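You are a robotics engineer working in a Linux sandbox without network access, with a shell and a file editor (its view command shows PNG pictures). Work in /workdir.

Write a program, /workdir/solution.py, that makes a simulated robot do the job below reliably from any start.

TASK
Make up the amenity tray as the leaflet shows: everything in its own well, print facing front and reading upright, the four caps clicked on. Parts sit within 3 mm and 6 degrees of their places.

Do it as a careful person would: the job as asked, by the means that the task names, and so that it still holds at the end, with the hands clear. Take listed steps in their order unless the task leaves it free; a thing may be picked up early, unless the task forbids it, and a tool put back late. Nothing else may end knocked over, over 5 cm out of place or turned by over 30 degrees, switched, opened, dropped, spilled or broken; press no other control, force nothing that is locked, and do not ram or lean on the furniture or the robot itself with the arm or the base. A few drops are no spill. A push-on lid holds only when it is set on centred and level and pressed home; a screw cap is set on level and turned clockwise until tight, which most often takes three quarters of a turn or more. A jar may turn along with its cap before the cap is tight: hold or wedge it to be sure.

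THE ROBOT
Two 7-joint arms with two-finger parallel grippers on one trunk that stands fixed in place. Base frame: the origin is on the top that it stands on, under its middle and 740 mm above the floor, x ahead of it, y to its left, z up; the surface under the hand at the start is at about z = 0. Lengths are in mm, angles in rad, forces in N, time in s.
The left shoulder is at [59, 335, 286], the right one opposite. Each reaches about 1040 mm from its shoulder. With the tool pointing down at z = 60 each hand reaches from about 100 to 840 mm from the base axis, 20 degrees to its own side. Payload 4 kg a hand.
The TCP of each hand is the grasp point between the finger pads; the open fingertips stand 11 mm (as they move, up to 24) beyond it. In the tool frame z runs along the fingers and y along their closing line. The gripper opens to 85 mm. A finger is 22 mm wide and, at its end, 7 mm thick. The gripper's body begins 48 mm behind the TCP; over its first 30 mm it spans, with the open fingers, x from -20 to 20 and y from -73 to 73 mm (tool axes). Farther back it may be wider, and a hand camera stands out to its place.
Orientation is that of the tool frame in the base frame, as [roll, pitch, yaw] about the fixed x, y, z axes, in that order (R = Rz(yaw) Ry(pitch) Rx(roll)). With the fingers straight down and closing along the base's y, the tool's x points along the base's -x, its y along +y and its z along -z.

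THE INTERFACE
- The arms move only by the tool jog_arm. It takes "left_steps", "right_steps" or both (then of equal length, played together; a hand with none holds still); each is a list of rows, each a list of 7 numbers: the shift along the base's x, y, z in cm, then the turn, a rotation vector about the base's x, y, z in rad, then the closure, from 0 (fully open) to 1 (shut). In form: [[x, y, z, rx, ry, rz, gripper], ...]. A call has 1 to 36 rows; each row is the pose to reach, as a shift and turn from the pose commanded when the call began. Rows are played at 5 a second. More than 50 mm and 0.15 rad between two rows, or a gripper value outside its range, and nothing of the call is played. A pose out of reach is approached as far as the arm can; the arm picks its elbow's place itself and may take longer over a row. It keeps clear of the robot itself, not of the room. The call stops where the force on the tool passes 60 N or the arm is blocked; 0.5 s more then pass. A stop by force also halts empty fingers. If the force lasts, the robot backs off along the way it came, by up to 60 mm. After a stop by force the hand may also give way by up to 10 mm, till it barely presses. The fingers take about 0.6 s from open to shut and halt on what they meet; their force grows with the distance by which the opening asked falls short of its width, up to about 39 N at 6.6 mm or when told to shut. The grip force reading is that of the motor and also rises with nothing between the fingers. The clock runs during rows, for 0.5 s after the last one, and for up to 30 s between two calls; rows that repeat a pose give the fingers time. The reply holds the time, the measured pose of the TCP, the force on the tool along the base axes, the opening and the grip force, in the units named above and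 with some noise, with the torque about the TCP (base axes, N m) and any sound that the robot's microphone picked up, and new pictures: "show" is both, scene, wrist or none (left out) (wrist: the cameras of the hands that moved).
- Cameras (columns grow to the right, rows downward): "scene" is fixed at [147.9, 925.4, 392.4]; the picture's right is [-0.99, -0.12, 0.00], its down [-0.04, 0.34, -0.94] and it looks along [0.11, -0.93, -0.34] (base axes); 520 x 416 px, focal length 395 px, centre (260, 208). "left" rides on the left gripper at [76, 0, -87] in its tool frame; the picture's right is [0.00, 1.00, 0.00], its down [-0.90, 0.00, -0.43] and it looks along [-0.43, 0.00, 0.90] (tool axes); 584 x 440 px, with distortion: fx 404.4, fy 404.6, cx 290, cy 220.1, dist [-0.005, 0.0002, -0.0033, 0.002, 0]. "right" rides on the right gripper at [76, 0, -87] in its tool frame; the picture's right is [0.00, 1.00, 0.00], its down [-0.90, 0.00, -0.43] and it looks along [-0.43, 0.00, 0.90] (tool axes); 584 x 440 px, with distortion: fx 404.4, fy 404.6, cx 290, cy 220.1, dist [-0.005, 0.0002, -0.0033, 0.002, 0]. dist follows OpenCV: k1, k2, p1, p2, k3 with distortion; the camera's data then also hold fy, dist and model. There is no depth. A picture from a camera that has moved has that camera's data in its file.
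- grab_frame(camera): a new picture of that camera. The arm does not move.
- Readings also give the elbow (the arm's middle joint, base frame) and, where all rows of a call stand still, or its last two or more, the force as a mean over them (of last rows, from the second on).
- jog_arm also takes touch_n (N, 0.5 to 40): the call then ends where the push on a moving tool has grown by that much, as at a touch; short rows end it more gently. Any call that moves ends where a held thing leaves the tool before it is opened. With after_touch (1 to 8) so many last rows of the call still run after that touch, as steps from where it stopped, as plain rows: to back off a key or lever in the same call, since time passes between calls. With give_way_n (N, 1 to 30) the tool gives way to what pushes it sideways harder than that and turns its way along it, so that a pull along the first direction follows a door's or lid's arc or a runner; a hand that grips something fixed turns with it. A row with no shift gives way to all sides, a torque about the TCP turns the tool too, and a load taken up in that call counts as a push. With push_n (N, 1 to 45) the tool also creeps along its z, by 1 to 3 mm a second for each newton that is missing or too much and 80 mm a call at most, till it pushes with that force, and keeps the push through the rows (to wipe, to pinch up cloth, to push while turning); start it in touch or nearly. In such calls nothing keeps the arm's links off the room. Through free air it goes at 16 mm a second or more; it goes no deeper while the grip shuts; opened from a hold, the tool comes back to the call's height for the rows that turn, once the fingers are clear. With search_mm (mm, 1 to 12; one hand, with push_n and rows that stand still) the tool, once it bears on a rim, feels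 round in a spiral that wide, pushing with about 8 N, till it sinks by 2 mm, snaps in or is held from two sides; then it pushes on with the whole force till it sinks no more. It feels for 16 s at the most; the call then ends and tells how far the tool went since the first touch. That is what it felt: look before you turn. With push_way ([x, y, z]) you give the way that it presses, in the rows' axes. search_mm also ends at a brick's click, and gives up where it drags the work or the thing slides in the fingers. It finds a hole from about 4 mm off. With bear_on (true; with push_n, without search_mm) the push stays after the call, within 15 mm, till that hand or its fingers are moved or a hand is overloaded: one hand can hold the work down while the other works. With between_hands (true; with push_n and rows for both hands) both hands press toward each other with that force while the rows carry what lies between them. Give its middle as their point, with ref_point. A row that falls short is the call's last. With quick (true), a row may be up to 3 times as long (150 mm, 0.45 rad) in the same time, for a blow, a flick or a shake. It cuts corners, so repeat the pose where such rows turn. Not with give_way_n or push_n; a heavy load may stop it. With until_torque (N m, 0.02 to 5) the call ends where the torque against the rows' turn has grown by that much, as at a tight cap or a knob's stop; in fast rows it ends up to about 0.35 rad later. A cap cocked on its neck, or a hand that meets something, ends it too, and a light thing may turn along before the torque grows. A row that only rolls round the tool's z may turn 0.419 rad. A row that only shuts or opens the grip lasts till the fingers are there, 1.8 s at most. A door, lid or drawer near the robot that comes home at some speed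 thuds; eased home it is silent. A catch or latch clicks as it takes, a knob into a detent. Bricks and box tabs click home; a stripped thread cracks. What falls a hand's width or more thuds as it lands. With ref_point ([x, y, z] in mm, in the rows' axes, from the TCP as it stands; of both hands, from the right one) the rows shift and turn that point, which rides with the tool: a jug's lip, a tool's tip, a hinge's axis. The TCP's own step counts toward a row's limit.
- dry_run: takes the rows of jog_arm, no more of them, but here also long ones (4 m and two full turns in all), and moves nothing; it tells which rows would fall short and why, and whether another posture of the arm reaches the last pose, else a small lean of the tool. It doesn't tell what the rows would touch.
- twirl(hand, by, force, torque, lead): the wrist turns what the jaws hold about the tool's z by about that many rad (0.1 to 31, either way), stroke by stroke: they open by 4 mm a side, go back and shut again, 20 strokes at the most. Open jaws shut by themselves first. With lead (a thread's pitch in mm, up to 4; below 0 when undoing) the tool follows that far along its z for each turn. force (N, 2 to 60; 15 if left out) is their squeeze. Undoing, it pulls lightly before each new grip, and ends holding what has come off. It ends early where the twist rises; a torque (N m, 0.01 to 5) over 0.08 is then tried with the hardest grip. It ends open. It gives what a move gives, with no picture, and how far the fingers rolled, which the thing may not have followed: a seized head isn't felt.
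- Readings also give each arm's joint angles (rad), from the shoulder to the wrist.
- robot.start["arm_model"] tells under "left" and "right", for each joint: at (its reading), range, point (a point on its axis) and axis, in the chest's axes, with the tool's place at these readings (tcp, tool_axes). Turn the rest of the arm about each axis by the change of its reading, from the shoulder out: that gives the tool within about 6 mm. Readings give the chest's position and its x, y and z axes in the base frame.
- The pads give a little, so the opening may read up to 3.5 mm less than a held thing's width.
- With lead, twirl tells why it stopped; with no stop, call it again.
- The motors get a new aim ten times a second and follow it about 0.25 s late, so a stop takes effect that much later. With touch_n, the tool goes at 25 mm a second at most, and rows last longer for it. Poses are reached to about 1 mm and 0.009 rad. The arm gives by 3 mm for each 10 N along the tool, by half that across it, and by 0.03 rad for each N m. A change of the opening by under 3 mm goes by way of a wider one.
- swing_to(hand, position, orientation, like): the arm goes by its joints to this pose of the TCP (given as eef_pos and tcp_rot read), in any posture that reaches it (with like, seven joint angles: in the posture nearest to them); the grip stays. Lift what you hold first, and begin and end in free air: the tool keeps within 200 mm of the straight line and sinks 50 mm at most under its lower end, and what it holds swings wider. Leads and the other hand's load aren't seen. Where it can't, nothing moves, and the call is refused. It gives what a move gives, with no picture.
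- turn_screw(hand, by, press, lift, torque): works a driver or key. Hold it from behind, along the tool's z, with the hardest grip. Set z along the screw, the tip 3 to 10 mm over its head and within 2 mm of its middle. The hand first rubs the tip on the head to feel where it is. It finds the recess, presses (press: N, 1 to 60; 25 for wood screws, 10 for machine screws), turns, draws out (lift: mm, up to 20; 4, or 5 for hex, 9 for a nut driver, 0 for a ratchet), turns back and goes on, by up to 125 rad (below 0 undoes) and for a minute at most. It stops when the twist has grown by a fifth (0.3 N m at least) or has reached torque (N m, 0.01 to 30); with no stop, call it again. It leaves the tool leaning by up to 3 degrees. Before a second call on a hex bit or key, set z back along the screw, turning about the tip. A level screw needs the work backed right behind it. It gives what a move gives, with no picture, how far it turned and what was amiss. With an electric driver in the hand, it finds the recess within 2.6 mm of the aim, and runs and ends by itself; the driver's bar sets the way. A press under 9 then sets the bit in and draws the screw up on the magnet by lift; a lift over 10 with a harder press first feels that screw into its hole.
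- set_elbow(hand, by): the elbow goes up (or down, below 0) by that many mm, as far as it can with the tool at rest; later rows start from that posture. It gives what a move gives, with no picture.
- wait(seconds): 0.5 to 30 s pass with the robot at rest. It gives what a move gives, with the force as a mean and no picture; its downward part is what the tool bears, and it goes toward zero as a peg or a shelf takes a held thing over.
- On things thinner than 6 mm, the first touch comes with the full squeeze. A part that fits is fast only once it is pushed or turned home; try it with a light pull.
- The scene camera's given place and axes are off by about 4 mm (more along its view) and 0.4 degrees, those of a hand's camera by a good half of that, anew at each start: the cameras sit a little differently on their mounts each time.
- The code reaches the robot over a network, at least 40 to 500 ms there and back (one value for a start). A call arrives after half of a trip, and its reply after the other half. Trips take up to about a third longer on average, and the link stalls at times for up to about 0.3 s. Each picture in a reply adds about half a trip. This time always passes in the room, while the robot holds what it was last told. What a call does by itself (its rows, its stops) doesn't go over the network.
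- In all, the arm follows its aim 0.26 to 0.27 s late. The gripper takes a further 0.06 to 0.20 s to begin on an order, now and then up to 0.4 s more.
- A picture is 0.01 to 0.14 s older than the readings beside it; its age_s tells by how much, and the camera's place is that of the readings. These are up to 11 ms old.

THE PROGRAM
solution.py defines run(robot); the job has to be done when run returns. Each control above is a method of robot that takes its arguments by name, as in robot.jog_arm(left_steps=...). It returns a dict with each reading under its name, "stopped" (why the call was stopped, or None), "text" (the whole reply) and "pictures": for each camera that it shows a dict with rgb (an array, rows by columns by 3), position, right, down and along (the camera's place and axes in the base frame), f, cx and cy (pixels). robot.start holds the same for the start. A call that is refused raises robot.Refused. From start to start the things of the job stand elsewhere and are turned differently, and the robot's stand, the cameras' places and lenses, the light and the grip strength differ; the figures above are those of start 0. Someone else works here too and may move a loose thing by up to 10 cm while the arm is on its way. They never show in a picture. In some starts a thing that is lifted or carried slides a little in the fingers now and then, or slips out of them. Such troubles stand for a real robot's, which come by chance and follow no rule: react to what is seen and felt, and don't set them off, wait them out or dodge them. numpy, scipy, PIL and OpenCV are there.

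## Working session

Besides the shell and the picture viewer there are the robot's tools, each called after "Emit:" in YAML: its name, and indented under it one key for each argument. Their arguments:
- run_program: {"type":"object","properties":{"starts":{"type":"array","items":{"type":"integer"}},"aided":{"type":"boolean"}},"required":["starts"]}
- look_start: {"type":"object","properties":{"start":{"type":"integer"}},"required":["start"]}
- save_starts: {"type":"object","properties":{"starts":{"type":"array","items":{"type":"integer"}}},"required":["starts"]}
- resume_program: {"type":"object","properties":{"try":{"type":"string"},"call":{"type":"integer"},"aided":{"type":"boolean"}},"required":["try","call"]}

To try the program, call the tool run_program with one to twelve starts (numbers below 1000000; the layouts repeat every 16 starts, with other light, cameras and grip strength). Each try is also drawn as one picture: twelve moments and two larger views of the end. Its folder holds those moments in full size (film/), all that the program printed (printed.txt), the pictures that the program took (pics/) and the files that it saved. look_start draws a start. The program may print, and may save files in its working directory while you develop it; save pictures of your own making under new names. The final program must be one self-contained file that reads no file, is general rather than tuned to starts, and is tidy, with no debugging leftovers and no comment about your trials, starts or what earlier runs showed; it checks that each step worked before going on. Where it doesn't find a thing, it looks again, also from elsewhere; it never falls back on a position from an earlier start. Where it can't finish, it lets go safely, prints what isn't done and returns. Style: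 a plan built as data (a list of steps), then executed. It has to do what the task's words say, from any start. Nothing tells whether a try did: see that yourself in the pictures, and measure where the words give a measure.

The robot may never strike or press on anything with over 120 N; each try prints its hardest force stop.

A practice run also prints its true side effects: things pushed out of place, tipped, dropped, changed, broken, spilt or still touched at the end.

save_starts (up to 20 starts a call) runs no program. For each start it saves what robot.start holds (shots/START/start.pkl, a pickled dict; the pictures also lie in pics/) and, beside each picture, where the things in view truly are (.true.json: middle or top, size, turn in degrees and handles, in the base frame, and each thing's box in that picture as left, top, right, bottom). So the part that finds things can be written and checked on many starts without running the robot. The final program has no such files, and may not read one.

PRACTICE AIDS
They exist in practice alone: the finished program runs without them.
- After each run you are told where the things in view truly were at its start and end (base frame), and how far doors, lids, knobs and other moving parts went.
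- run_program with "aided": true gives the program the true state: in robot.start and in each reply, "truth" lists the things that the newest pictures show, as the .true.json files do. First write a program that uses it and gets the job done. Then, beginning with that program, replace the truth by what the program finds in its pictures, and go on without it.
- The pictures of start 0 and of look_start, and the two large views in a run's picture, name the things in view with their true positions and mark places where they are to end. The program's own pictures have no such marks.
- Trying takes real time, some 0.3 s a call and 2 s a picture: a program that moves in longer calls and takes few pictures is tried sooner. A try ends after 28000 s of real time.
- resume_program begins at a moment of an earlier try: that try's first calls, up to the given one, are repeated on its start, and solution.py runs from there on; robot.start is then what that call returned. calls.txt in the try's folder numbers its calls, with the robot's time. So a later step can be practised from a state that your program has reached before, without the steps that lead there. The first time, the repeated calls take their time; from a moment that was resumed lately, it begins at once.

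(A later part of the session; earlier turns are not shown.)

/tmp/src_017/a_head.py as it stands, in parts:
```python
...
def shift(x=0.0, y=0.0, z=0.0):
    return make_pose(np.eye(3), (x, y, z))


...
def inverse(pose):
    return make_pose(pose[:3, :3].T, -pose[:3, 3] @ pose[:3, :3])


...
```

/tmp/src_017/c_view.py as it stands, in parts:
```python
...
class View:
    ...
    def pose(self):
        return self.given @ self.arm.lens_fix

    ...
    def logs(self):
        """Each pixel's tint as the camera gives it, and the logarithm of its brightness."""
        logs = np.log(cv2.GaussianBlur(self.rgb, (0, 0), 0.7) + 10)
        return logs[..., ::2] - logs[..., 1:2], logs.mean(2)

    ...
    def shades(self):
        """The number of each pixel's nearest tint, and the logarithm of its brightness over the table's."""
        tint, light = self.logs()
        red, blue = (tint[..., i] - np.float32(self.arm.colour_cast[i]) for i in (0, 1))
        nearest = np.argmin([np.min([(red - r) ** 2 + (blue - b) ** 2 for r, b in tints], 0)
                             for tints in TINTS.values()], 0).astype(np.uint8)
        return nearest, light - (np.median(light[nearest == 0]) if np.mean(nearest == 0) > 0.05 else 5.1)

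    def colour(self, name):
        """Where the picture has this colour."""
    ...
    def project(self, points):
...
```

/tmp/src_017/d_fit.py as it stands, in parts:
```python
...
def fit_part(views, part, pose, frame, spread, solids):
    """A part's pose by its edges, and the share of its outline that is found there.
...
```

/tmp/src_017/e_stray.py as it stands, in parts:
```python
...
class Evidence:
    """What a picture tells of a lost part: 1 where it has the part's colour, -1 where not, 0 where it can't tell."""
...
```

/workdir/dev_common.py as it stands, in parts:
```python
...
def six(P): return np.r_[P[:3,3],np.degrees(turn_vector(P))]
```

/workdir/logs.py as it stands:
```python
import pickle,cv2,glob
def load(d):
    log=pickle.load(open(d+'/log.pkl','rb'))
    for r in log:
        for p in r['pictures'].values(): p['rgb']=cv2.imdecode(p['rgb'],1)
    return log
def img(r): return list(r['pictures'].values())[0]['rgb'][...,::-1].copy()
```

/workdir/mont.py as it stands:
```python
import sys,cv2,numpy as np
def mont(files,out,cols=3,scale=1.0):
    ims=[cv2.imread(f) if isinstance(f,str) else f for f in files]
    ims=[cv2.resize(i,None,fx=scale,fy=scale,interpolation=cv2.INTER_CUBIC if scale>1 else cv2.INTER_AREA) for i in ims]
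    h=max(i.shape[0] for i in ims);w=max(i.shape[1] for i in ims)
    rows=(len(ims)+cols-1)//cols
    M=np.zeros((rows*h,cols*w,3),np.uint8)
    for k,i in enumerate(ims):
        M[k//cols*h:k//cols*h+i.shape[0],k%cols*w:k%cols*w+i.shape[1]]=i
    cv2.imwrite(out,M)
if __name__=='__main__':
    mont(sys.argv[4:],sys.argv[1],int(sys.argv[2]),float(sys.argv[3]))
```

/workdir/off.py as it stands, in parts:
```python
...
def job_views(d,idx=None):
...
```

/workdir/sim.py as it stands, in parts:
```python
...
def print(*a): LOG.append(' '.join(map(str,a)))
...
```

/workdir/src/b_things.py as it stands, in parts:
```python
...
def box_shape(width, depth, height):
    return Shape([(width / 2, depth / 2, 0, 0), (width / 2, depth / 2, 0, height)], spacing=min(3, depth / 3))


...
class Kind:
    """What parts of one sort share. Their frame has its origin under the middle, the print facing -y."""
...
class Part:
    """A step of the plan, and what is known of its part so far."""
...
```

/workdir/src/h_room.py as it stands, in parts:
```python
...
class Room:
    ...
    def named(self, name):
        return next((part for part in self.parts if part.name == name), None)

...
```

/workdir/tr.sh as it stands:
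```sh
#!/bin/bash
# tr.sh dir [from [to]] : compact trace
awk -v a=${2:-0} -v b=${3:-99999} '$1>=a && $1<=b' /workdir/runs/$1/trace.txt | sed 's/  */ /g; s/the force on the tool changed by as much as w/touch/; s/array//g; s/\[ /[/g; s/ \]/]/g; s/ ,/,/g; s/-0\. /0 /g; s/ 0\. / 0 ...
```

```bash
cd /workdir; ./tr.sh 019_start42 40 66 | grep -v " tray " | cut -c1-150; echo; ./tr.sh 019_start42 | tail -3 | cut -c1-150; echo;  ./tr.sh 019_start40 105 130 | grep -v " tray " | cut -c1-150; echo; ./tr.sh 019_start40 265 345 | grep -v " tray " | cut -c1-160
```

```text
 40 12 UNWIND [-3.06, -0.403, -1.82, 1.567, -0.387, 1.473, 2.501] [-0.805, 0.175, -0.021, 1.592, 0.007, 1.374, 2.021] None
 52 17 survey [([-2.28, -4.21, 0.74, -0.05, 0.21, -0.19]), ([2.15, -1.76, -5.51, -0.02, 0.22, 0.09])] [297.6 -291.02 -105.47] missing []
 52 17 ===== body lotion t=102.1
 54 18 sight3.0 [89.43 183.06 0 0 0 0.] moved [0.03 0.56 0.] mark 1.33 sup 0.93 TRUE-EST [0.6 -1.1 0.] yaw -178.0 tilt 0
 54 18 print [0. 0 60.5] 0.04 TRUE-EST [0.6 -1.1 0.] yaw 121.5 tilt 0
 56 19 sight3.0 [89.36 182.47 0 0 0 120.] moved [-0.47 0.36 0.] mark 1.32 sup 0.92 TRUE-EST [0.6 -0.5 0.] yaw 62.0 tilt 0
 56 19 print [0. 0 61.] 0.76 TRUE-EST [0.6 -0.5 0.] yaw 1.0 tilt 0
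 58 20 PRINT body lotion: it is no longer where it was
 60 21 PRINT body lotion: it is no longer where it was
 62 22 PRINT body lotion: it is no longer where it was
 64 23 PRINT body lotion: it is no longer where it was
 66 24 PRINT body lotion: it is no longer where it was

 565 198 PRINT body lotion: it is no longer where it was
 565 198 ===== welcome card t=1479.6
 586 203 PRINT welcome card: it is nowhere to be seen

 109 31 move {'show': 'wrist'} [97.57 102.2 132.9 0.09 0 1.53] w 0.00 DEV DROP row 1 of 11 
 109 31 PRINT welcome card: DEV DROP row 1 of 11
 115 33 sight [495.78 -200.92 3. 0 0 -91.37] moved [0.88 -1.86 0.63] mark 1.35 sup 0.74 TRUE-EST [0.2 -1.1 0.] yaw 0.4 tilt 3
 115 33 sight [495.71 -200.92 3. 0 0 -91.63] moved [-0.8 4.23 0.37] mark 1.32 sup 0.72 TRUE-EST [0.3 -1.1 0.] yaw 0.6 tilt 3
 115 33 sight [493.37 -200.93 3. 0 0 -91.31] moved [2.69 -10.53 0.69] mark 1.72 sup 0.95 TRUE-EST [2.6 -1.1 0.] yaw 0.3 tilt 3
 115 33 sight3.0 [493.35 -200.94 3. 0 0 -91.3] moved [0. -0.02 0.01] mark 1.72 sup 0.95 TRUE-EST [2.7 -1.1 0.] yaw 0.3 tilt 3
 117 34 sight3.0 [493.78 -201.11 3. 0 0 -91.16] moved [0.16 0.44 0.14] mark 1.77 sup 0.97 TRUE-EST [2.2 -0.9 0.] yaw 0.2 tilt 3
 120 35 sight3.0 [493.56 -199.57 3. 0 0 -91.75] moved [-1.53 -0.25 -0.59] mark 1.33 sup 0.73 TRUE-EST [2.4 -2.4 0.] yaw 0.7 tilt 3
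 122 36 sight3.0 [493.08 -202.6 3. 0 0 -90.86] moved [3.05 -0.38 0.89] mark 1.42 sup 0.78 TRUE-EST [2.9 0.6 0.] yaw -0.1 tilt 3
 122 36 tumbled 3 [493. -201. 38.] sup 0.48 False TRUE-EST [2.7 -1.1 -35.] yaw -91.0 tilt 3
 124 37 sight3.0 [493.19 -199.66 3. 0 0 -91.9] moved [-2.94 0.07 -1.03] mark 1.57 sup 0.87 TRUE-EST [2.8 -2.3 0.] yaw 0.9 tilt 3
 124 37 sight3.0 [493.17 -199.52 3. 0 0 -91.91] moved [-0.14 -0.02 -0.02] mark 1.57 sup 0.87 TRUE-EST [2.8 -2.5 0.] yaw 0.9 tilt 3
 126 38 sight3.0 [493.25 -202.32 3. 0 0 -90.65] moved [2.79 0.17 1.26] mark 1.55 sup 0.85 TRUE-EST [2.7 0.3 0.] yaw -0.3 tilt 3
 126 38 sight3.0 [493.23 -202.5 3. 0 0 -90.63] moved [0.18 -0.02 0.02] mark 1.58 sup 0.87 TRUE-EST [2.8 0.5 0.] yaw -0.4 tilt 3

 265 92 move {'show': 'wrist'} [-55.89 -94.02 130.77 0.25 0.1 101.85] w 19.90 DEV DROP row 11 of 24 
 265 92 PRINT white dental kit: DEV DROP row 11 of 24
 270 94 sight [195.04 80.92 0 0 0 -158.3] moved [-1.5 -0.41 -2.3] mark 1.54 sup 0.77 TRUE-EST [-9. -2.9 9.] yaw -178.7 tilt 87
 270 94 sight3.0 [195.15 80.95 0 0 0 -158.36] moved [-0.12 0.01 -0.05] mark 1.54 sup 0.77 TRUE-EST [-9.2 -2.9 9.] yaw -178.6 tilt 87
 272 95 sight3.0 [196.28 81.16 0 0 0 -158.43] moved [-1.13 0.21 -0.07] mark 1.43 sup 0.72 TRUE-EST [-10.3 -3.2 9.] yaw -178.6 tilt 87
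 275 96 sight3.0 [193.63 87.59 0 0 0 -153.86] moved [0.1 -6.95 4.57] mark 0.96 sup 0.48 TRUE-EST [-7.6 -9.6 9.] yaw 176.9 tilt 87
 275 96 sight [185.07 83.38 0 0 0 -153.8] moved [-1. 4.38 -1.8] mark 1.50 sup 0.75 TRUE-EST [0.9 -5.4 9.] yaw 176.8 tilt 87
 275 96 sight [185.08 83.38 0 0 0 -153.8] moved [-2.47 -3.81 -1.8] mark 1.50 sup 0.75 TRUE-EST [0.9 -5.4 9.] yaw 176.8 tilt 87
 275 96 sight [185.08 83.38 0 0 0 -153.8] moved [0.52 12.82 -1.8] mark 1.50 sup 0.75 TRUE-EST [0.9 -5.4 9.] yaw 176.8 tilt 87
 277 97 sight3.0 [187.31 76.65 0 0 0 -158.76] moved [0.97 7.02 -4.97] mark 1.60 sup 0.80 TRUE-EST [-1.3 1.4 9.] yaw -178.2 tilt 87
 277 97 sight [187.4 76.44 0 0 0 -159.35] moved [-5.79 -2.89 0.65] mark 1.74 sup 0.87 TRUE-EST [-1.4 1.6 9.] yaw -177.6 tilt 87
 277 97 sight [187.41 76.45 0 0 0 -159.36] moved [0.4 0.14 0.64] mark 1.74 sup 0.87 TRUE-EST [-1.4 1.6 9.] yaw -177.6 tilt 87
 277 97 sight [187.34 76.41 0 0 0 -159.33] moved [-12.08 -5.97 0.67] mark 1.71 sup 0.86 TRUE-EST [-1.3 1.6 9.] yaw -177.7 tilt 87
 277 97 tumbled 3 [195. 81. 13.] sup 0.92 (([190., 67., 23., -90., -23., 13.]), np.float64(0.0)) TRUE-EST [0.7 -0.7 -0.] yaw 6.7 tilt 87
 279 98 sight3.0 [187.45 78.43 9.14 -1.5 -6.89 22.73] moved [0.44 -0.44 -0.13] mark 1.96 sup 0.98 TRUE-EST [0.1 -0.5 -0.] yaw 0.2 tilt 87
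 279 98 sight [183.41 84.06 0 0 0 -152.42] moved [7.12 6.77 -0.42] mark 1.33 sup 0.66 TRUE-EST [2.6 -6.1 9.] yaw 175.4 tilt 87
 279 98 sight [183.49 84.11 0 0 0 -152.4] moved [2.87 -1.35 -0.4] mark 1.35 sup 0.67 TRUE-EST [2.5 -6.1 9.] yaw 175.4 tilt 87
 279 98 print [90. 0 -0.] 0.66 TRUE-EST [0.1 -0.5 0.9] yaw -6.0 tilt 87
 279 98 hold ('left', 26, ([199., 85., 36., -58., -15., -148.]), ([412., 459., 101., 31., 31., -86.]))
 282 98 UNWIND [1.58, -1.077, 0.991, 1.611, 0.983, 2.053, 0.89] [-0.75, 0.176, 0.044, 1.59, -0.003, 1.379, 2.033] None
 284 99 sight3.0 [179.27 88.4 20.47 87.09 12.48 23.26] moved [-2.26 0.19 0.01] mark 1.96 sup 0.98 TRUE-EST [1.7 1.6 0.9] yaw -6.2 tilt 87
 288 100 sight1.5 moved [-0.69 0.03 0.01] mark 0.00 sup 0.74 TRUE-EST [1.9 2.8 0.9] yaw -6.4 tilt 87
 292 101 load [1.24 -1.04 0.18 -0.06 -0.05 1.74] sup 0.89 w 25.60 TRUE-EST [-0.4 -2.2 0.8] yaw -104.3 tilt 90
 298 101 move {'push_n': 6, 'touch_n': 2.5} [-451.16 100.01 78.05 -67.3 -70.34 -67.24] w 25.60 touch 
 301 102 sight3.0 [398.97 466.76 85. -127.01 -0.59 -127.01] moved [0. 5.24 -0.] mark 0.27 sup 0.83 TRUE-EST [0. 1.1 0.] yaw -16.5 tilt 90
 303 103 sight [493.94 470.54 0 0 0 -177.9] moved [2.32 -2.43 -1.9] mark 0.92 sup 0.46 TRUE-EST [-81.9 -2.5 72.] yaw -18.1 tilt 90
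 303 103 sight [493.94 470.54 0 0 0 -177.9] moved [2.32 -2.43 -1.9] mark 0.92 sup 0.46 TRUE-EST [-81.9 -2.5 72.] yaw -18.1 tilt 90
 310 106 sight [406.78 609.93 0 0 0 -179.57] moved [1.77 -16.04 0.43] mark 1.44 sup 0.72 TRUE-EST [5.2 -141.9 72.] yaw -16.4 tilt 90
 310 106 tumbled 3 [459. 466. 18.] sup 0.72 False TRUE-EST [-46.6 1.6 54.] yaw 164.0 tilt 90
 320 110 tumbled 3 [370. 527. 18.] sup 0.55 (([426., 468., 85., -127., 0., 127.]), np.float64(0.0)) TRUE-EST [-0.6 0.5 -0.] yaw -16.0 tilt 90
 322 111 sight3.0 [425.32 467.33 85. 127.03 0.55 -127.03] moved [0 0.19 -0.] mark 1.67 sup 0.83 TRUE-EST [-0.3 0.8 -0.] yaw -16.5 tilt 90
 322 111 print [0. 0 180.] 0.00 TRUE-EST [-0.3 0.8 -0.] yaw 163.5 tilt 90
 325 112 sight3.0 [412.47 481.5 85. 70.03 68.8 -70.03] moved [0. 0.27 -0.] mark 0.90 sup 0.66 TRUE-EST [-0.2 -0.5 -0.] yaw -105.0 tilt 90
 325 112 print [-90. 0 0.] 0.00 TRUE-EST [-0.2 -0.5 -0.] yaw 165.0 tilt 90
 328 113 sight3.0 [411.13 455.05 85. -65.2 71.8 65.2] moved [0 0.87 0.] mark 1.40 sup 0.70 TRUE-EST [-0.4 0 -0.] yaw 79.5 tilt 90
 328 113 print [0. 0 180.] 0.00 TRUE-EST [-0.4 0 -0.] yaw -100.5 tilt 90
 330 114 sight3.0 [398.72 467.94 85. 0.5 90. -0.5] moved [0 -1.36 0.] mark 0.63 sup 0.69 TRUE-EST [0.3 0.2 -0.] yaw 164.6 tilt 90
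 330 114 print [0. 0 180.] 0.78 TRUE-EST [0.3 0.2 -0.] yaw -15.4 tilt 90
 330 114 hold ('left', 24, ([436., 468., 86., 61., -0., 169.]), ([278., 25., 43., 40., 38., -86.]))
 332 115 sight3.0 [401.5 467.61 85. 126.89 -0.85 126.89] moved [0 0.3 -0.] mark 0.00 sup 0.85 TRUE-EST [-2.5 0.6 -0.] yaw -15.2 tilt 90
 332 115 PRINT white dental kit: it is no longer where it was
 335 116 sight [493.08 472.26 0 0 0 -176.7] moved [3.02 -3.26 -0.7] mark 0.94 sup 0.47 TRUE-EST [-81.1 -4.3 72.] yaw -19.3 tilt 90
 335 116 sight [493.08 472.26 0 0 0 -176.7] moved [3.02 -3.26 -0.7] mark 0.94 sup 0.47 TRUE-EST [-81.1 -4.3 72.] yaw -19.3 tilt 90
 342 119 tumbled 3 [458. 468. 18.] sup 0.33 False TRUE-EST [-46.2 0.4 54.] yaw 164.0 tilt 90
```

```bash
cd /workdir && cat > show.py <<'E'
from off import *
import sys
ims=[]
for a in sys.argv[1:]:
    if '_' in a: d=a; continue
    v=job_views('runs/'+d,[int(a)])[int(a)]
    ims.append(cv2.putText(img(v.r).copy(),d[-2:]+':'+a,(5,20),0,.7,(0,255,255),2))
ims+=[ims[0]*0]*(-len(ims)%3)
cv2.imwrite('v/a.png',cv2.resize(np.vstack([np.hstack(ims[i:i+3]) for i in range(0,len(ims),3)]),None,fx=.8,fy=.8,interpolation=cv2.INTER_AREA))
E
OMP_NUM_THREADS=1 python show.py 019_start40 115 019_start42 44 46 019_start44 40 42 53 019_start47 36 019_start41 47 50; ./tr.sh 019_start42 112 123 | grep -v " tray " | cut -c1-150|tail -6;  ./tr.sh 019_start44 135 147 | grep -v " tray " | cut -c1-150 | tail -6;  ./tr.sh 019_start41 128 182 | grep -v " tray " | cut -c1-150
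```

```text
 117 44 sight3.0 [388.34 -386.67 12.12 -84.46 29.53 5.16] moved [-0.44 0.18 -0.] mark 1.73 sup 0.95 TRUE-EST [0. 1. -0.5] yaw -22.5 tilt 90
 117 44 print [0. 180. 0.] 0.00 TRUE-EST [0. 1. -0.5] yaw -157.5 tilt 90
 117 44 hold ('right', 56, ([402., -375., 36., 38., -11., 65.]), ([444., -367., 55., -47., 47., 81.]))
 119 45 sight3.0 [407.65 -319.69 12.81 91.79 5.45 -29.86] moved [0.1 0.04 -0.] mark 1.75 sup 0.96 TRUE-EST [-0.2 1.4 -0.5] yaw 22.3 tilt 90
 122 46 sight1.5 moved [0.34 0.15 0.] mark 0.00 sup 1.00 TRUE-EST [-0.3 2. -0.5] yaw 22.3 tilt 90
 123 46 PRINT welcome card: the fingers closed to 44.3 mm
 137 40 print [0. 0 0.] 0.01 TRUE-EST [0.5 1.2 -1.5] yaw 1.8 tilt 90
 137 40 hold ('left', 56, ([462., 40., 42., -31., -32., -84.]), ([476., -338., 56., -39., 39., 84.]))
 140 41 sight3.0 [463.84 -13.31 19.5 3.87 -125.48 -125.48] moved [-0.18 0 0.] mark 1.46 sup 0.80 TRUE-EST [1.3 -1.6 -1.5] yaw -179.5 tilt 90
 144 42 sight1.5 moved [-0.86 0 0.] mark 0.00 sup 0.60 TRUE-EST [0.7 -1.8 -1.5] yaw -179.9 tilt 90
 146 42 move {'push_n': 3, 'touch_n': 2} [461.2 43. 39.1 -30.27 -32.2 -82.38] w 61.30 touch 
 147 42 PRINT welcome card: the fingers closed to 44.6 mm
 128 36 tumbled 3 [487. -162. 18.] sup 0.97 (([523., -160., 3., 63., -58., -74.]), np.float64(0.0)) TRUE-EST [0.6 -0.1 0.3] yaw 2.1 tilt 102
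 130 37 sight3.0 [522. -159.66 2.5 -57.8 -63.32 75.17] moved [0.39 0.13 -0.] mark 1.79 sup 0.99 TRUE-EST [1.2 -0.5 0.3] yaw -177.9 tilt 102
 130 37 sight [495.08 -160.87 3. 0 0 -108.77] moved [0.66 -13.52 -8.77] mark 0.95 sup 0.52 TRUE-EST [-6.1 -1.1 -28.] yaw 21.8 tilt 102
 130 37 print [0. 180. 0.] 0.87 TRUE-EST [1.2 -0.5 0.3] yaw -2.2 tilt 102
 130 37 hold ('right', 56, ([504., -161., 28., 2., 2., 3.]), ([308., -688., 23., -12., -5., -135.]))
 133 38 sight3.0 [454.28 -163.49 16.81 -77.83 76.53 -59.77] moved [0.21 -0.15 -0.01] mark 1.82 sup 1.00 TRUE-EST [0.5 -0.4 0.3] yaw -2.3 tilt 102
 136 39 sight1.5 moved [-0.18 -0.02 0.02] mark 0.00 sup 1.00 TRUE-EST [0.4 -0.5 0.3] yaw -2.2 tilt 102
 145 40 move {'push_n': 6, 'touch_n': 2.5} [532.02 101.44 -4.92 -49.26 93.97 -94.05] w 56.10 touch 
 148 41 sight3.0 [340.03 -655.66 1.5 -41.89 -100.74 100.74] moved [0.22 0 -0.] mark 1.81 sup 0.99 TRUE-EST [0.8 -0.7 0.5] yaw 0.2 tilt 90
 148 41 hold ('right', 56, ([300., -695., 24., 47., 19., -128.]), ([428., -504., 56., 20., -47., 42.]))
 150 42 sight3.0 [339.72 -656.05 1.5 -41.92 -100.71 100.71] moved [-0.07 0 -0.] mark 1.82 sup 1.00 TRUE-EST [1.1 -0.3 0.5] yaw 0.2 tilt 90
 153 43 sight1.5 moved [-0.43 0 0.] mark 0.00 sup 1.00 TRUE-EST [0.8 0.1 0.5] yaw 0.1 tilt 90
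 155 43 move {'push_n': 3, 'touch_n': 2} [299.6 -695.9 21.2 46.52 19.22 -128.48] w 61.50 touch 
 164 44 move {'push_n': 6, 'touch_n': 2.5} [348.37 172.06 -1.46 -0.03 -0.04 55.21] w 56.20 touch 
 167 45 sight3.0 [443.62 -484.49 0 0 0 -44.83] moved [-2.75 2.21 0.17] mark 0.95 sup 0.52 TRUE-EST [26.4 22.5 -33.] yaw -0.2 tilt 90
 167 45 hold ('right', 3, ([444., -484., 64., 0., -0., 135.]), ([337., -114., 70., 0., 0., 80.]))
 169 46 sight3.0 [445.58 -484.06 0 0 0 -46.75] moved [1.08 1.69 -1.91] mark 0.60 sup 0.33 TRUE-EST [24.4 22.1 -33.] yaw 1.7 tilt 90
 172 47 sight1.5 moved [0.05 -0.3 0.59] mark 0.00 sup 0.30 TRUE-EST [24.6 22.3 -33.] yaw 1.2 tilt 90
 173 47 PRINT welcome card: the fingers closed to 0.0 mm
 176 48 hold ('right', 3, ([446., -484., 64., 0., 0., -47.]), ([337., -114., 70., -0., -0., -100.]))
 179 49 sight3.0 [446.79 -483.87 0 0 0 -44.25] moved [0.69 1. 2.5] mark 0.66 sup 0.36 TRUE-EST [23.2 21.9 -33.] yaw -0.8 tilt 90
 182 50 sight1.5 moved [0.17 0.02 0.75] mark 0.00 sup 0.26 TRUE-EST [23.1 22. -33.] yaw -1.5 tilt 90
 182 50 PRINT welcome card: it is not between the fingersTraceback (most recent call last):
  File "/workdir/show.py", line 6, in <module>
    v=job_views('runs/'+d,[int(a)])[int(a)]
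      ~~~~~~~~~^^^^^^^^^^^^^^^^^^^^
  File "/workdir/off.py", line 23, in job_views
    log=pickle.load(open(d+'/log.pkl','rb')); R.start=log[0]; vs={}
                    ~~~~^^^^^^^^^^^^^^^^^^^
FileNotFoundError: [Errno 2] No such file or directory: 'runs/019_start42/log.pkl'
```

View /workdir/v/a.png

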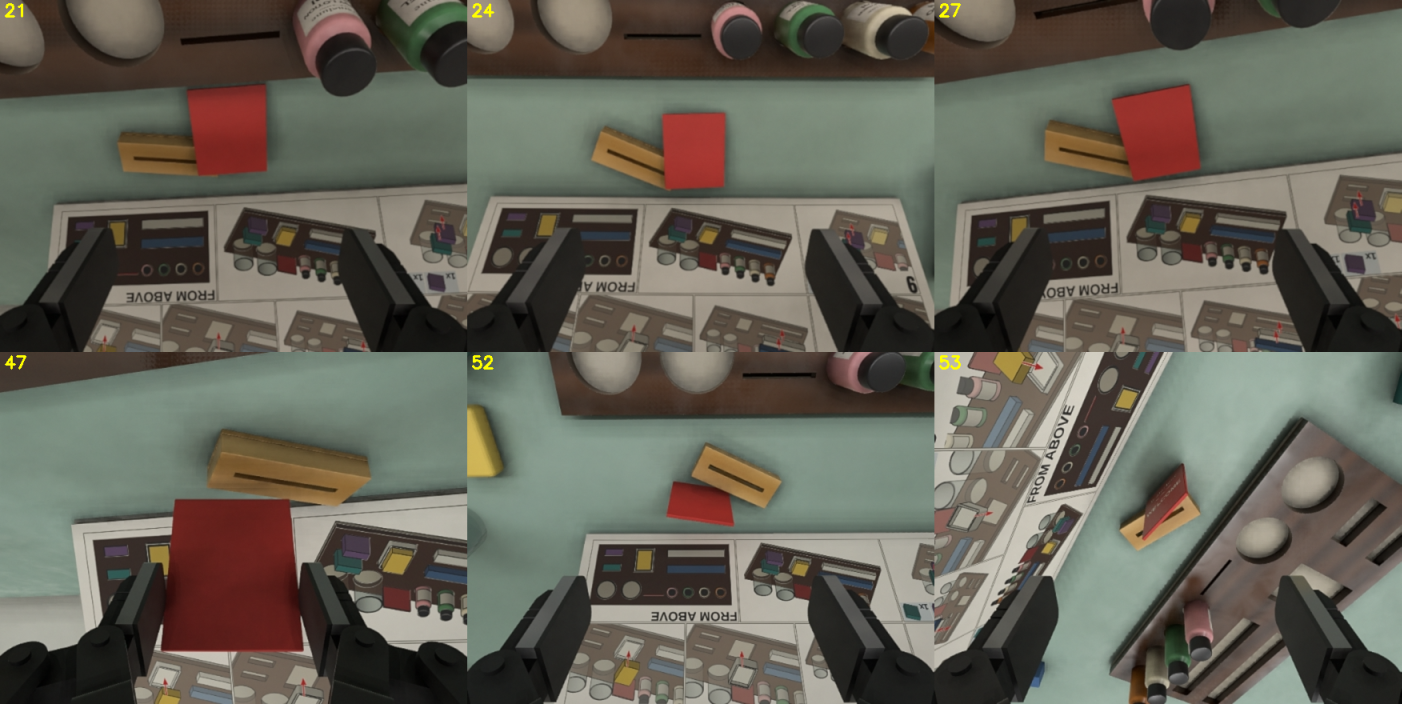

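```bash
cd /workdir && OMP_NUM_THREADS=1 python show.py 019_start40 115 019_start44 40 42 53 019_start47 36 019_start41 45 019_start40 276 296 019_start47 80; ls runs/019_start42; free -m; df -h . | tail -1
```

```text
pics
printed.txt
solution.py
trace.txt
               total        used        free      shared  buff/cache   available
Mem:            3984         432        3218          13         578        3551
Swap:              0           0           0
/dev/vda        252G  6.5G   75G   8% /
```

View /workdir/v/a.png

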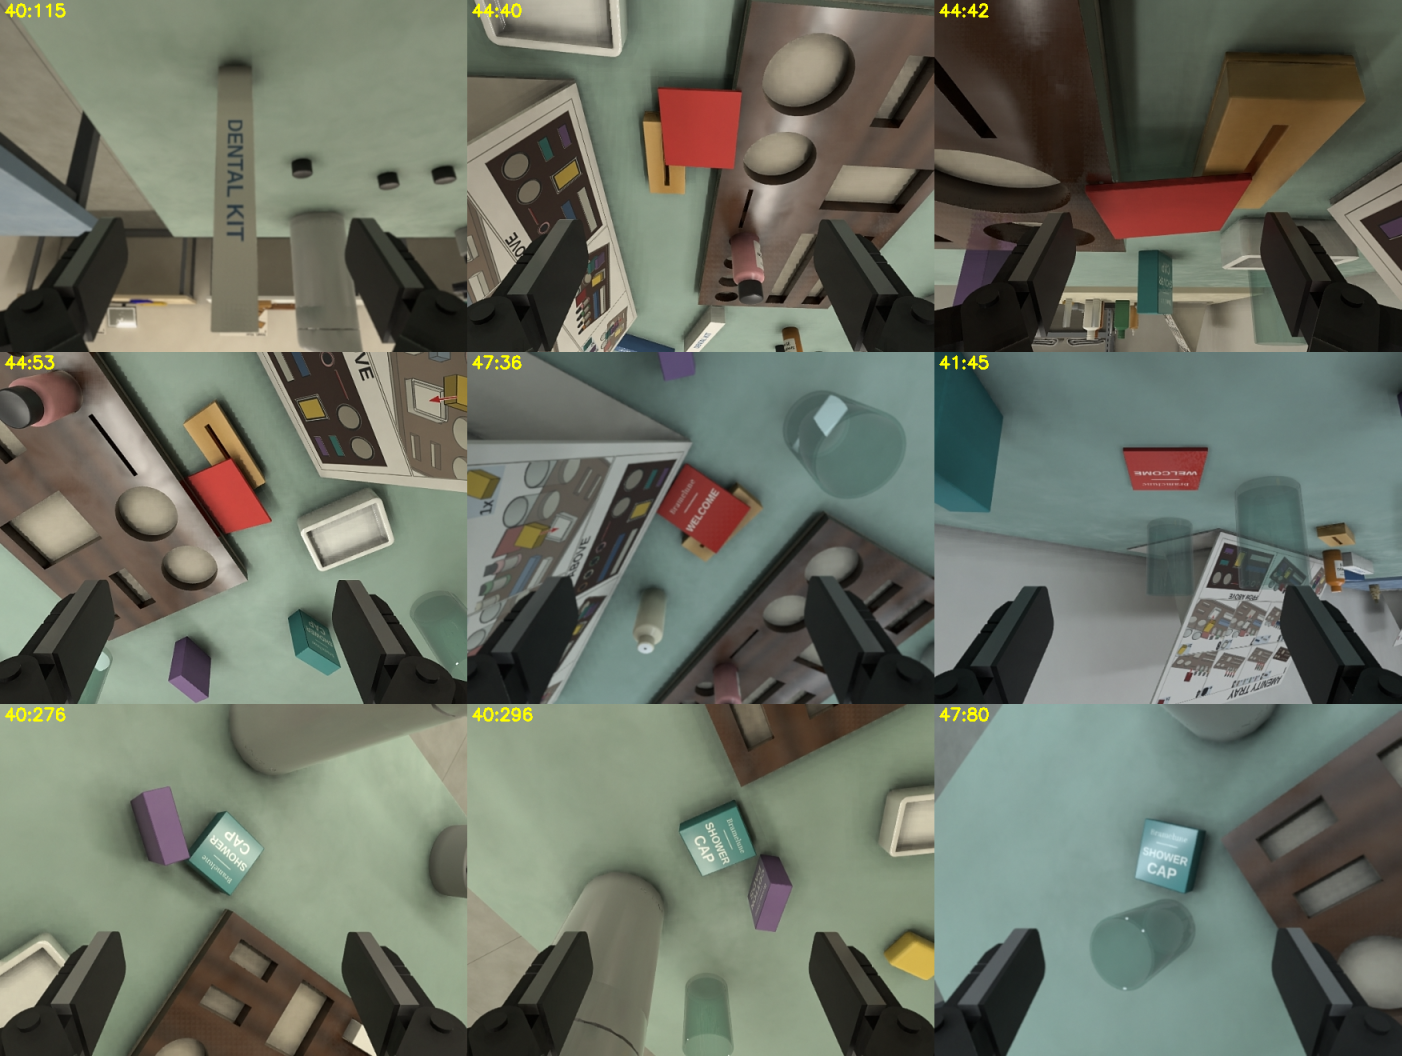

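```bash
cd /workdir && ./tr.sh 019_start40 736 900 | grep -E "tumbled|PRINT|hold|move " | cut -c1-150 | head -24; cat > t3.py <<'E'
from off import *
vs=job_views('runs/019_start44',[50,51,52,53]); V=list(vs.values())[1:]
B=V[0].room.card_block[0].pose@shift(z=-7)
for w,d,h in [(80,32,14),(80,32,12),(76,30,12),(76,28,12),(76,26,12),(76,24,12),(72,28,12),(76,28,10),(76,28,14),(80,28,12)]:
    k=Kind(box_shape(w,d,h),[],(1,1),[],(),0); p=Part('b',k,'orange',None); q=B
    for s in (3,1.5): q,sup=fit_part(V,p,q,q,(s,s,0,0,0,s/40),V[0].room.named('welcome card').solids)
    print(w,d,h,round(sup,2),six(inverse(B)@q))
E
OMP_NUM_THREADS=1 python t3.py
```

```text
 736 272 move {'show': 'wrist'} [12.33 -151.21 133.91 19.72 19.33 -174.26] w 47.50 DEV DROP row 7 of 30 
 736 272 PRINT shower cap box: DEV DROP row 7 of 30
 753 277 tumbled 3 [187. -303. 18.] sup 0.99 False TRUE-EST [3.9 -3.1 -36.] yaw -95.0 tilt 90
 792 292 tumbled 3 [310. -224. 34.] sup 0.94 False TRUE-EST [-119. -82.2 -52.] yaw -95.0 tilt 90
 792 292 PRINT shower cap box: it is nowhere to be seen
 804 296 tumbled 3 [173. -301. 28.] sup 0.68 (([218., -307., 10., -72., -65., 65.]), np.float64(0.0)) TRUE-EST [1.1 -1.3 -0.] yaw -179.5 tilt 90
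 806 297 hold None
 806 297 hold None
 812 297 move {'touch_n': 2} [193.6 -297.5 46.1 -23.78 -9.44 -133.26] w 0.00 touch 
 813 297 move {'push_n': 4} [174.4 -263.4 45.8 -23.74 -9.55 -133.35] w 0.00 
 813 297 PRINT shower cap box: it was drawn aside for a hold
 829 302 tumbled 3 [169. -272. 18.] sup 1.00 False TRUE-EST [5.1 -3.8 -36.] yaw -96.0 tilt 90
 866 317 tumbled 3 [310. -224. 34.] sup 0.94 False TRUE-EST [-136. -52.2 -52.] yaw -96.0 tilt 90
 866 317 PRINT shower cap box: it is nowhere to be seen
 878 321 tumbled 3 [156. -271. 28.] sup 0.73 (([201., -277., 10., -72., -65., 65.]), np.float64(0.0)) TRUE-EST [0.7 -1.9 -0.] yaw 179.5 tilt 90
 880 322 hold ('left', 52, ([189., -275., 24., 30., -1., 172.]), ([412., 486., 44., -54., 54., 78.]))
 886 323 move {'touch_n': 5} [192. -276.9 32.5 29.78 -1.59 172.55] w 68.20 touch 
 886 323 PRINT shower cap box: the fingers did not get to it
 889 324 hold ('left', 52, ([190., -278., 24., 30., -1., 173.]), ([412., 486., 44., -54., 54., 78.]))
 891 325 PRINT shower cap box: it is no longer where it was
80 32 14 0.9 [-1.3   1.89  0.    0.    0.    1.41]
80 32 12 0.81 [-1.25  1.8   0.    0.    0.    1.46]
76 30 12 0.69 [-3.    2.02  0.    0.    0.    2.15]
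76 28 12 0.62 [-3.25  3.52  0.    0.    0.    1.38]
76 26 12 0.61 [-3.4   4.56  0.    0.    0.    1.32]
76 24 12 0.61 [-3.18 -2.23  0.    0.    0.    1.17]
72 28 12 0.62 [-5.16  3.45  0.    0.    0.    1.49]
76 28 10 0.47 [-3.17  3.18  0.    0.    0.    1.63]
76 28 14 0.71 [-3.25  3.69  0.    0.    0.    1.36]
80 28 12 0.69 [-1.2   3.57  0.    0.    0.    1.63]
```

```bash
cd /workdir && cat > t3.py <<'E'
from off import *
ims=[]
for d,idx in (('019_start40',[275,276,277]),('019_start47',[78,79,80])):
  for v in job_views('runs/'+d,idx).values():
    p=v.room.named('shower cap box'); t=[t for t in v.truth if p.name in t['name']][0]; c=v.project(np.array(t['centre'])+Z*10).astype(int)
    tint,light=v.logs(); tint=tint-v.arm.colour_cast; s=np.s_[c[1]-25:c[1]+25,c[0]-25:c[0]+25]
    print(d,v.i,np.percentile(tint[s].reshape(-1,2),[15,50,85],axis=0).T.round(2).tolist(),v.shades[1][s].mean().round(2),'table',np.percentile(tint[v.colour('table')>0],[1,50,99],axis=0).T.round(2).tolist())
    e=Evidence(v,p,v.room); s=np.s_[c[1]-90:c[1]+90,c[0]-90:c[0]+90]
    ims.append(np.vstack([img(v.r)[s],cv2.cvtColor((v.colour('teal')[s]*255).astype(np.uint8),8),cv2.cvtColor((e.votes[s]*127+127).astype(np.uint8),8)]))
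cv2.imwrite('v/a.png',np.hstack(ims))
E
OMP_NUM_THREADS=1 python t3.py
```

```text
019_start40 275 [[-0.63, -0.5, -0.18], [-0.02, -0.01, -0.0]] -0.28 table [[-0.2, -0.13, -0.06], [-0.09, -0.07, -0.03]]
019_start40 276 [[-0.28, -0.16, -0.09], [0.01, 0.02, 0.03]] 0.2 table [[-0.22, -0.13, -0.05], [-0.08, -0.06, 0.02]]
019_start40 277 [[-0.29, -0.18, -0.1], [0.01, 0.01, 0.02]] 0.18 table [[-0.27, -0.13, -0.05], [-0.09, -0.06, 0.01]]
019_start47 78 [[-0.62, -0.41, -0.14], [-0.02, -0.01, -0.0]] -0.13 table [[-0.22, -0.14, -0.06], [-0.08, -0.07, -0.03]]
019_start47 79 [[-0.65, -0.4, -0.13], [-0.01, -0.0, 0.01]] -0.17 table [[-0.18, -0.13, -0.06], [-0.08, -0.05, -0.03]]
019_start47 80 [[-0.2, -0.13, -0.08], [0.0, 0.01, 0.01]] 0.21 table [[-0.22, -0.13, -0.06], [-0.08, -0.06, 0.01]]
```

View /workdir/v/a.png

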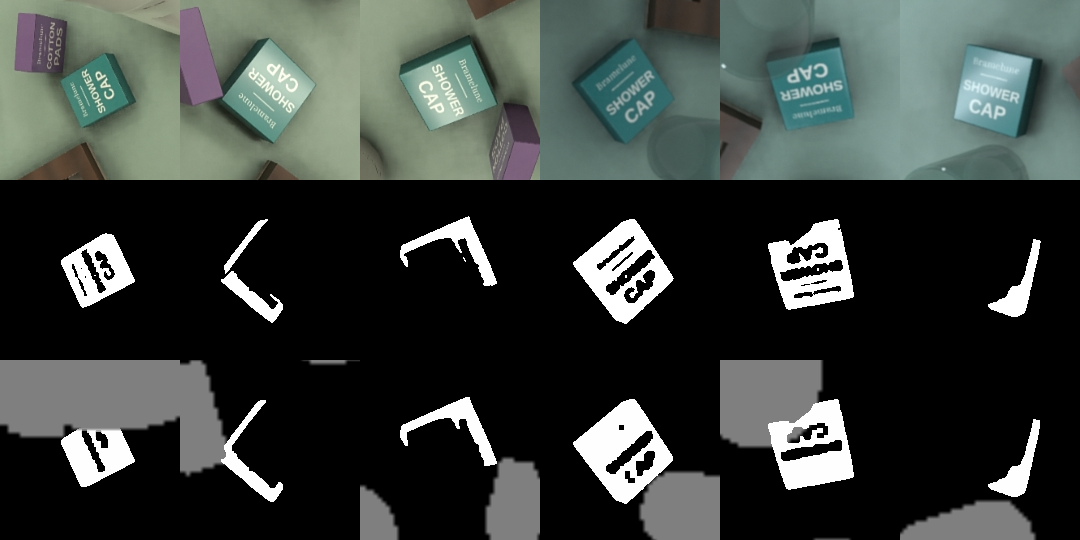

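```bash
cd /workdir && cat /tmp/f.sh; cat $(grep -o '[/a-z0-9_]*\.py' /tmp/f.sh | head -1); ls drops | wc -l; ./tr.sh 019_start45 185 206 | grep -v " tray " | cut -c1-150 | tail -9;  ./tr.sh 019_start47 175 192 | grep -v " tray " | cut -c1-150 | tail -7
```

```text
cd /workdir; export OMP_NUM_THREADS=1 OPENBLAS_NUM_THREADS=1; python3 /tmp/f.py 0 "$@" > /tmp/f0.txt 2>&1 & python3 /tmp/f.py 1 "$@" > /tmp/f1.txt 2>&1; wait; cat /tmp/f0.txt /tmp/f1.txt | grep -v "no truth" | sort -t_ -k2 | sed 's/  */ /g'
exec(open('/workdir/off.py').read())
ims=[]; out={}
for d in sorted(glob.glob('drops/*'),key=lambda d:d.split('_')[1])[int(sys.argv[1])::2]:
    if sys.argv[2:] and not any(a in d for a in sys.argv[2:]): continue
    vs=list(job_views(d).values()); room=vs[0].room; p=room.named(vs[0].tag[5:]); room.in_hand=None
    known=[q.middle for q in room.parts if q.pose is not None and q.kind is p.kind and q is not p]
    tr=[t for t in vs[0].truth if tname(p) in t['name'] and all(length(m-t['centre'])>8 for m in known)]
    if not tr or len(vs)<3: print(d,'no truth',len(vs)); continue
    c0=vs[1].on_level(vs[1].centre,15); t=min(tr,key=lambda t:length(c0-t['centre'])); c=np.array(t['centre']); t0=time.time()
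    sp=Evidence(vs[0],p,room).spots(p); room=vs[-1].room; p=room.named(p.name); ev=[Evidence(v,p,room) for v in vs]; s=min(sp or [c+.1],key=lambda s:length(s-c))
    if length(s-c)>60: s=c+.1
    sup,m,P=find_tumbled(vs,p,s,room); out[d]=P; m/=.4; gs=[(0,P)]
    print('%-18s n%d %d d%2d m %.2f sup %.2f err %s tilt %3d/%3d foot %4.1f %.0fs'%(d[6:],len(vs),len(sp),length((s-c)[:2]),m,sup,(carry(P,p.kind.shape.middle)-c).round(1),np.degrees(lean_of(P)),t['tilt'],p.kind.shape.foot(P),time.time()-t0),flush=True)
    cv2.imwrite('v/d_%s.png'%d[6:],np.vstack([np.hstack([crop(v,p,[P,gs[0][1]],100,2,c) for v in vs[1:]]),np.hstack([cv2.resize(np.dstack([np.uint8(127+127*e.votes)]*3),(400,300)) for e in ev[1:]])]))
pickle.dump(out,open('/tmp/poses%s.pkl'%sys.argv[1],'wb'))
45
 193 51 sight3.0 [219.03 308.09 0 0 0 -167.45] moved [1.05 1.23 -0.01] mark 1.98 sup 0.99 TRUE-EST [0 1.9 0.] yaw -0.6 tilt 0
 193 51 print [0. 0 0.] 0.77 TRUE-EST [0 1.9 0.] yaw -0.6 tilt 0
 193 51 hold ('right', 24, ([234., 311., 38., -0., -0., -167.]), ([256., 166., 44., 0., 0., -89.]))
 198 52 sight3.0 [218.61 310.35 0 0 0 -167.5] moved [-0.08 -2.3 -0.06] mark 1.98 sup 0.99 TRUE-EST [0.4 -0.4 0.] yaw -0.5 tilt 0
 200 52 move {'touch_n': 5} [234.7 313.1 48.3 0.15 0.15 -167.62] w 40.50 touch 
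 200 52 PRINT white dental kit: the fingers did not get to it
 203 53 hold ('right', 24, ([233., 314., 38., -0., -0., -168.]), ([255., 168., 44., 0., 0., -89.]))
 205 54 sight3.0 [222.31 310.19 0 0 0 -167.39] moved [-3.58 0.95 0.11] mark 0.00 sup 0.12 TRUE-EST [89.7 2.8 0.] yaw 0.4 tilt 0
 205 54 PRINT white dental kit: it is no longer where it was
 186 57 move {'touch_n': 5} [30.2 161.2 49.7 6.89 7.83 -81.43] w 40.70 touch 
 186 57 PRINT white dental kit: the fingers did not get to it
 189 58 hold ('right', 24, ([29., 163., 39., 7., 8., -82.]), ([196., -114., 45., -8., 8., 89.]))
 191 59 sight3.0 [36.88 152.48 0 0 0 98.78] moved [0.02 -6.03 0.51] mark 0.00 sup 0.27 TRUE-EST [-32.9 57.5 0.] yaw 0.2 tilt 0
 191 59 sight [3.65 208.5 0 0 0 -81.31] moved [-2.18 -2.17 -1.31] mark 1.71 sup 0.85 TRUE-EST [0.4 1.5 0.] yaw -179.7 tilt 0
 191 59 sight [12.66 149.02 0 0 0 -81.4] moved [1.28 -0.36 -1.4] mark 0.93 sup 0.47 TRUE-EST [-8.7 61. 0.] yaw -179.6 tilt 0
 191 59 PRINT white dental kit: it is no longer where it was
```

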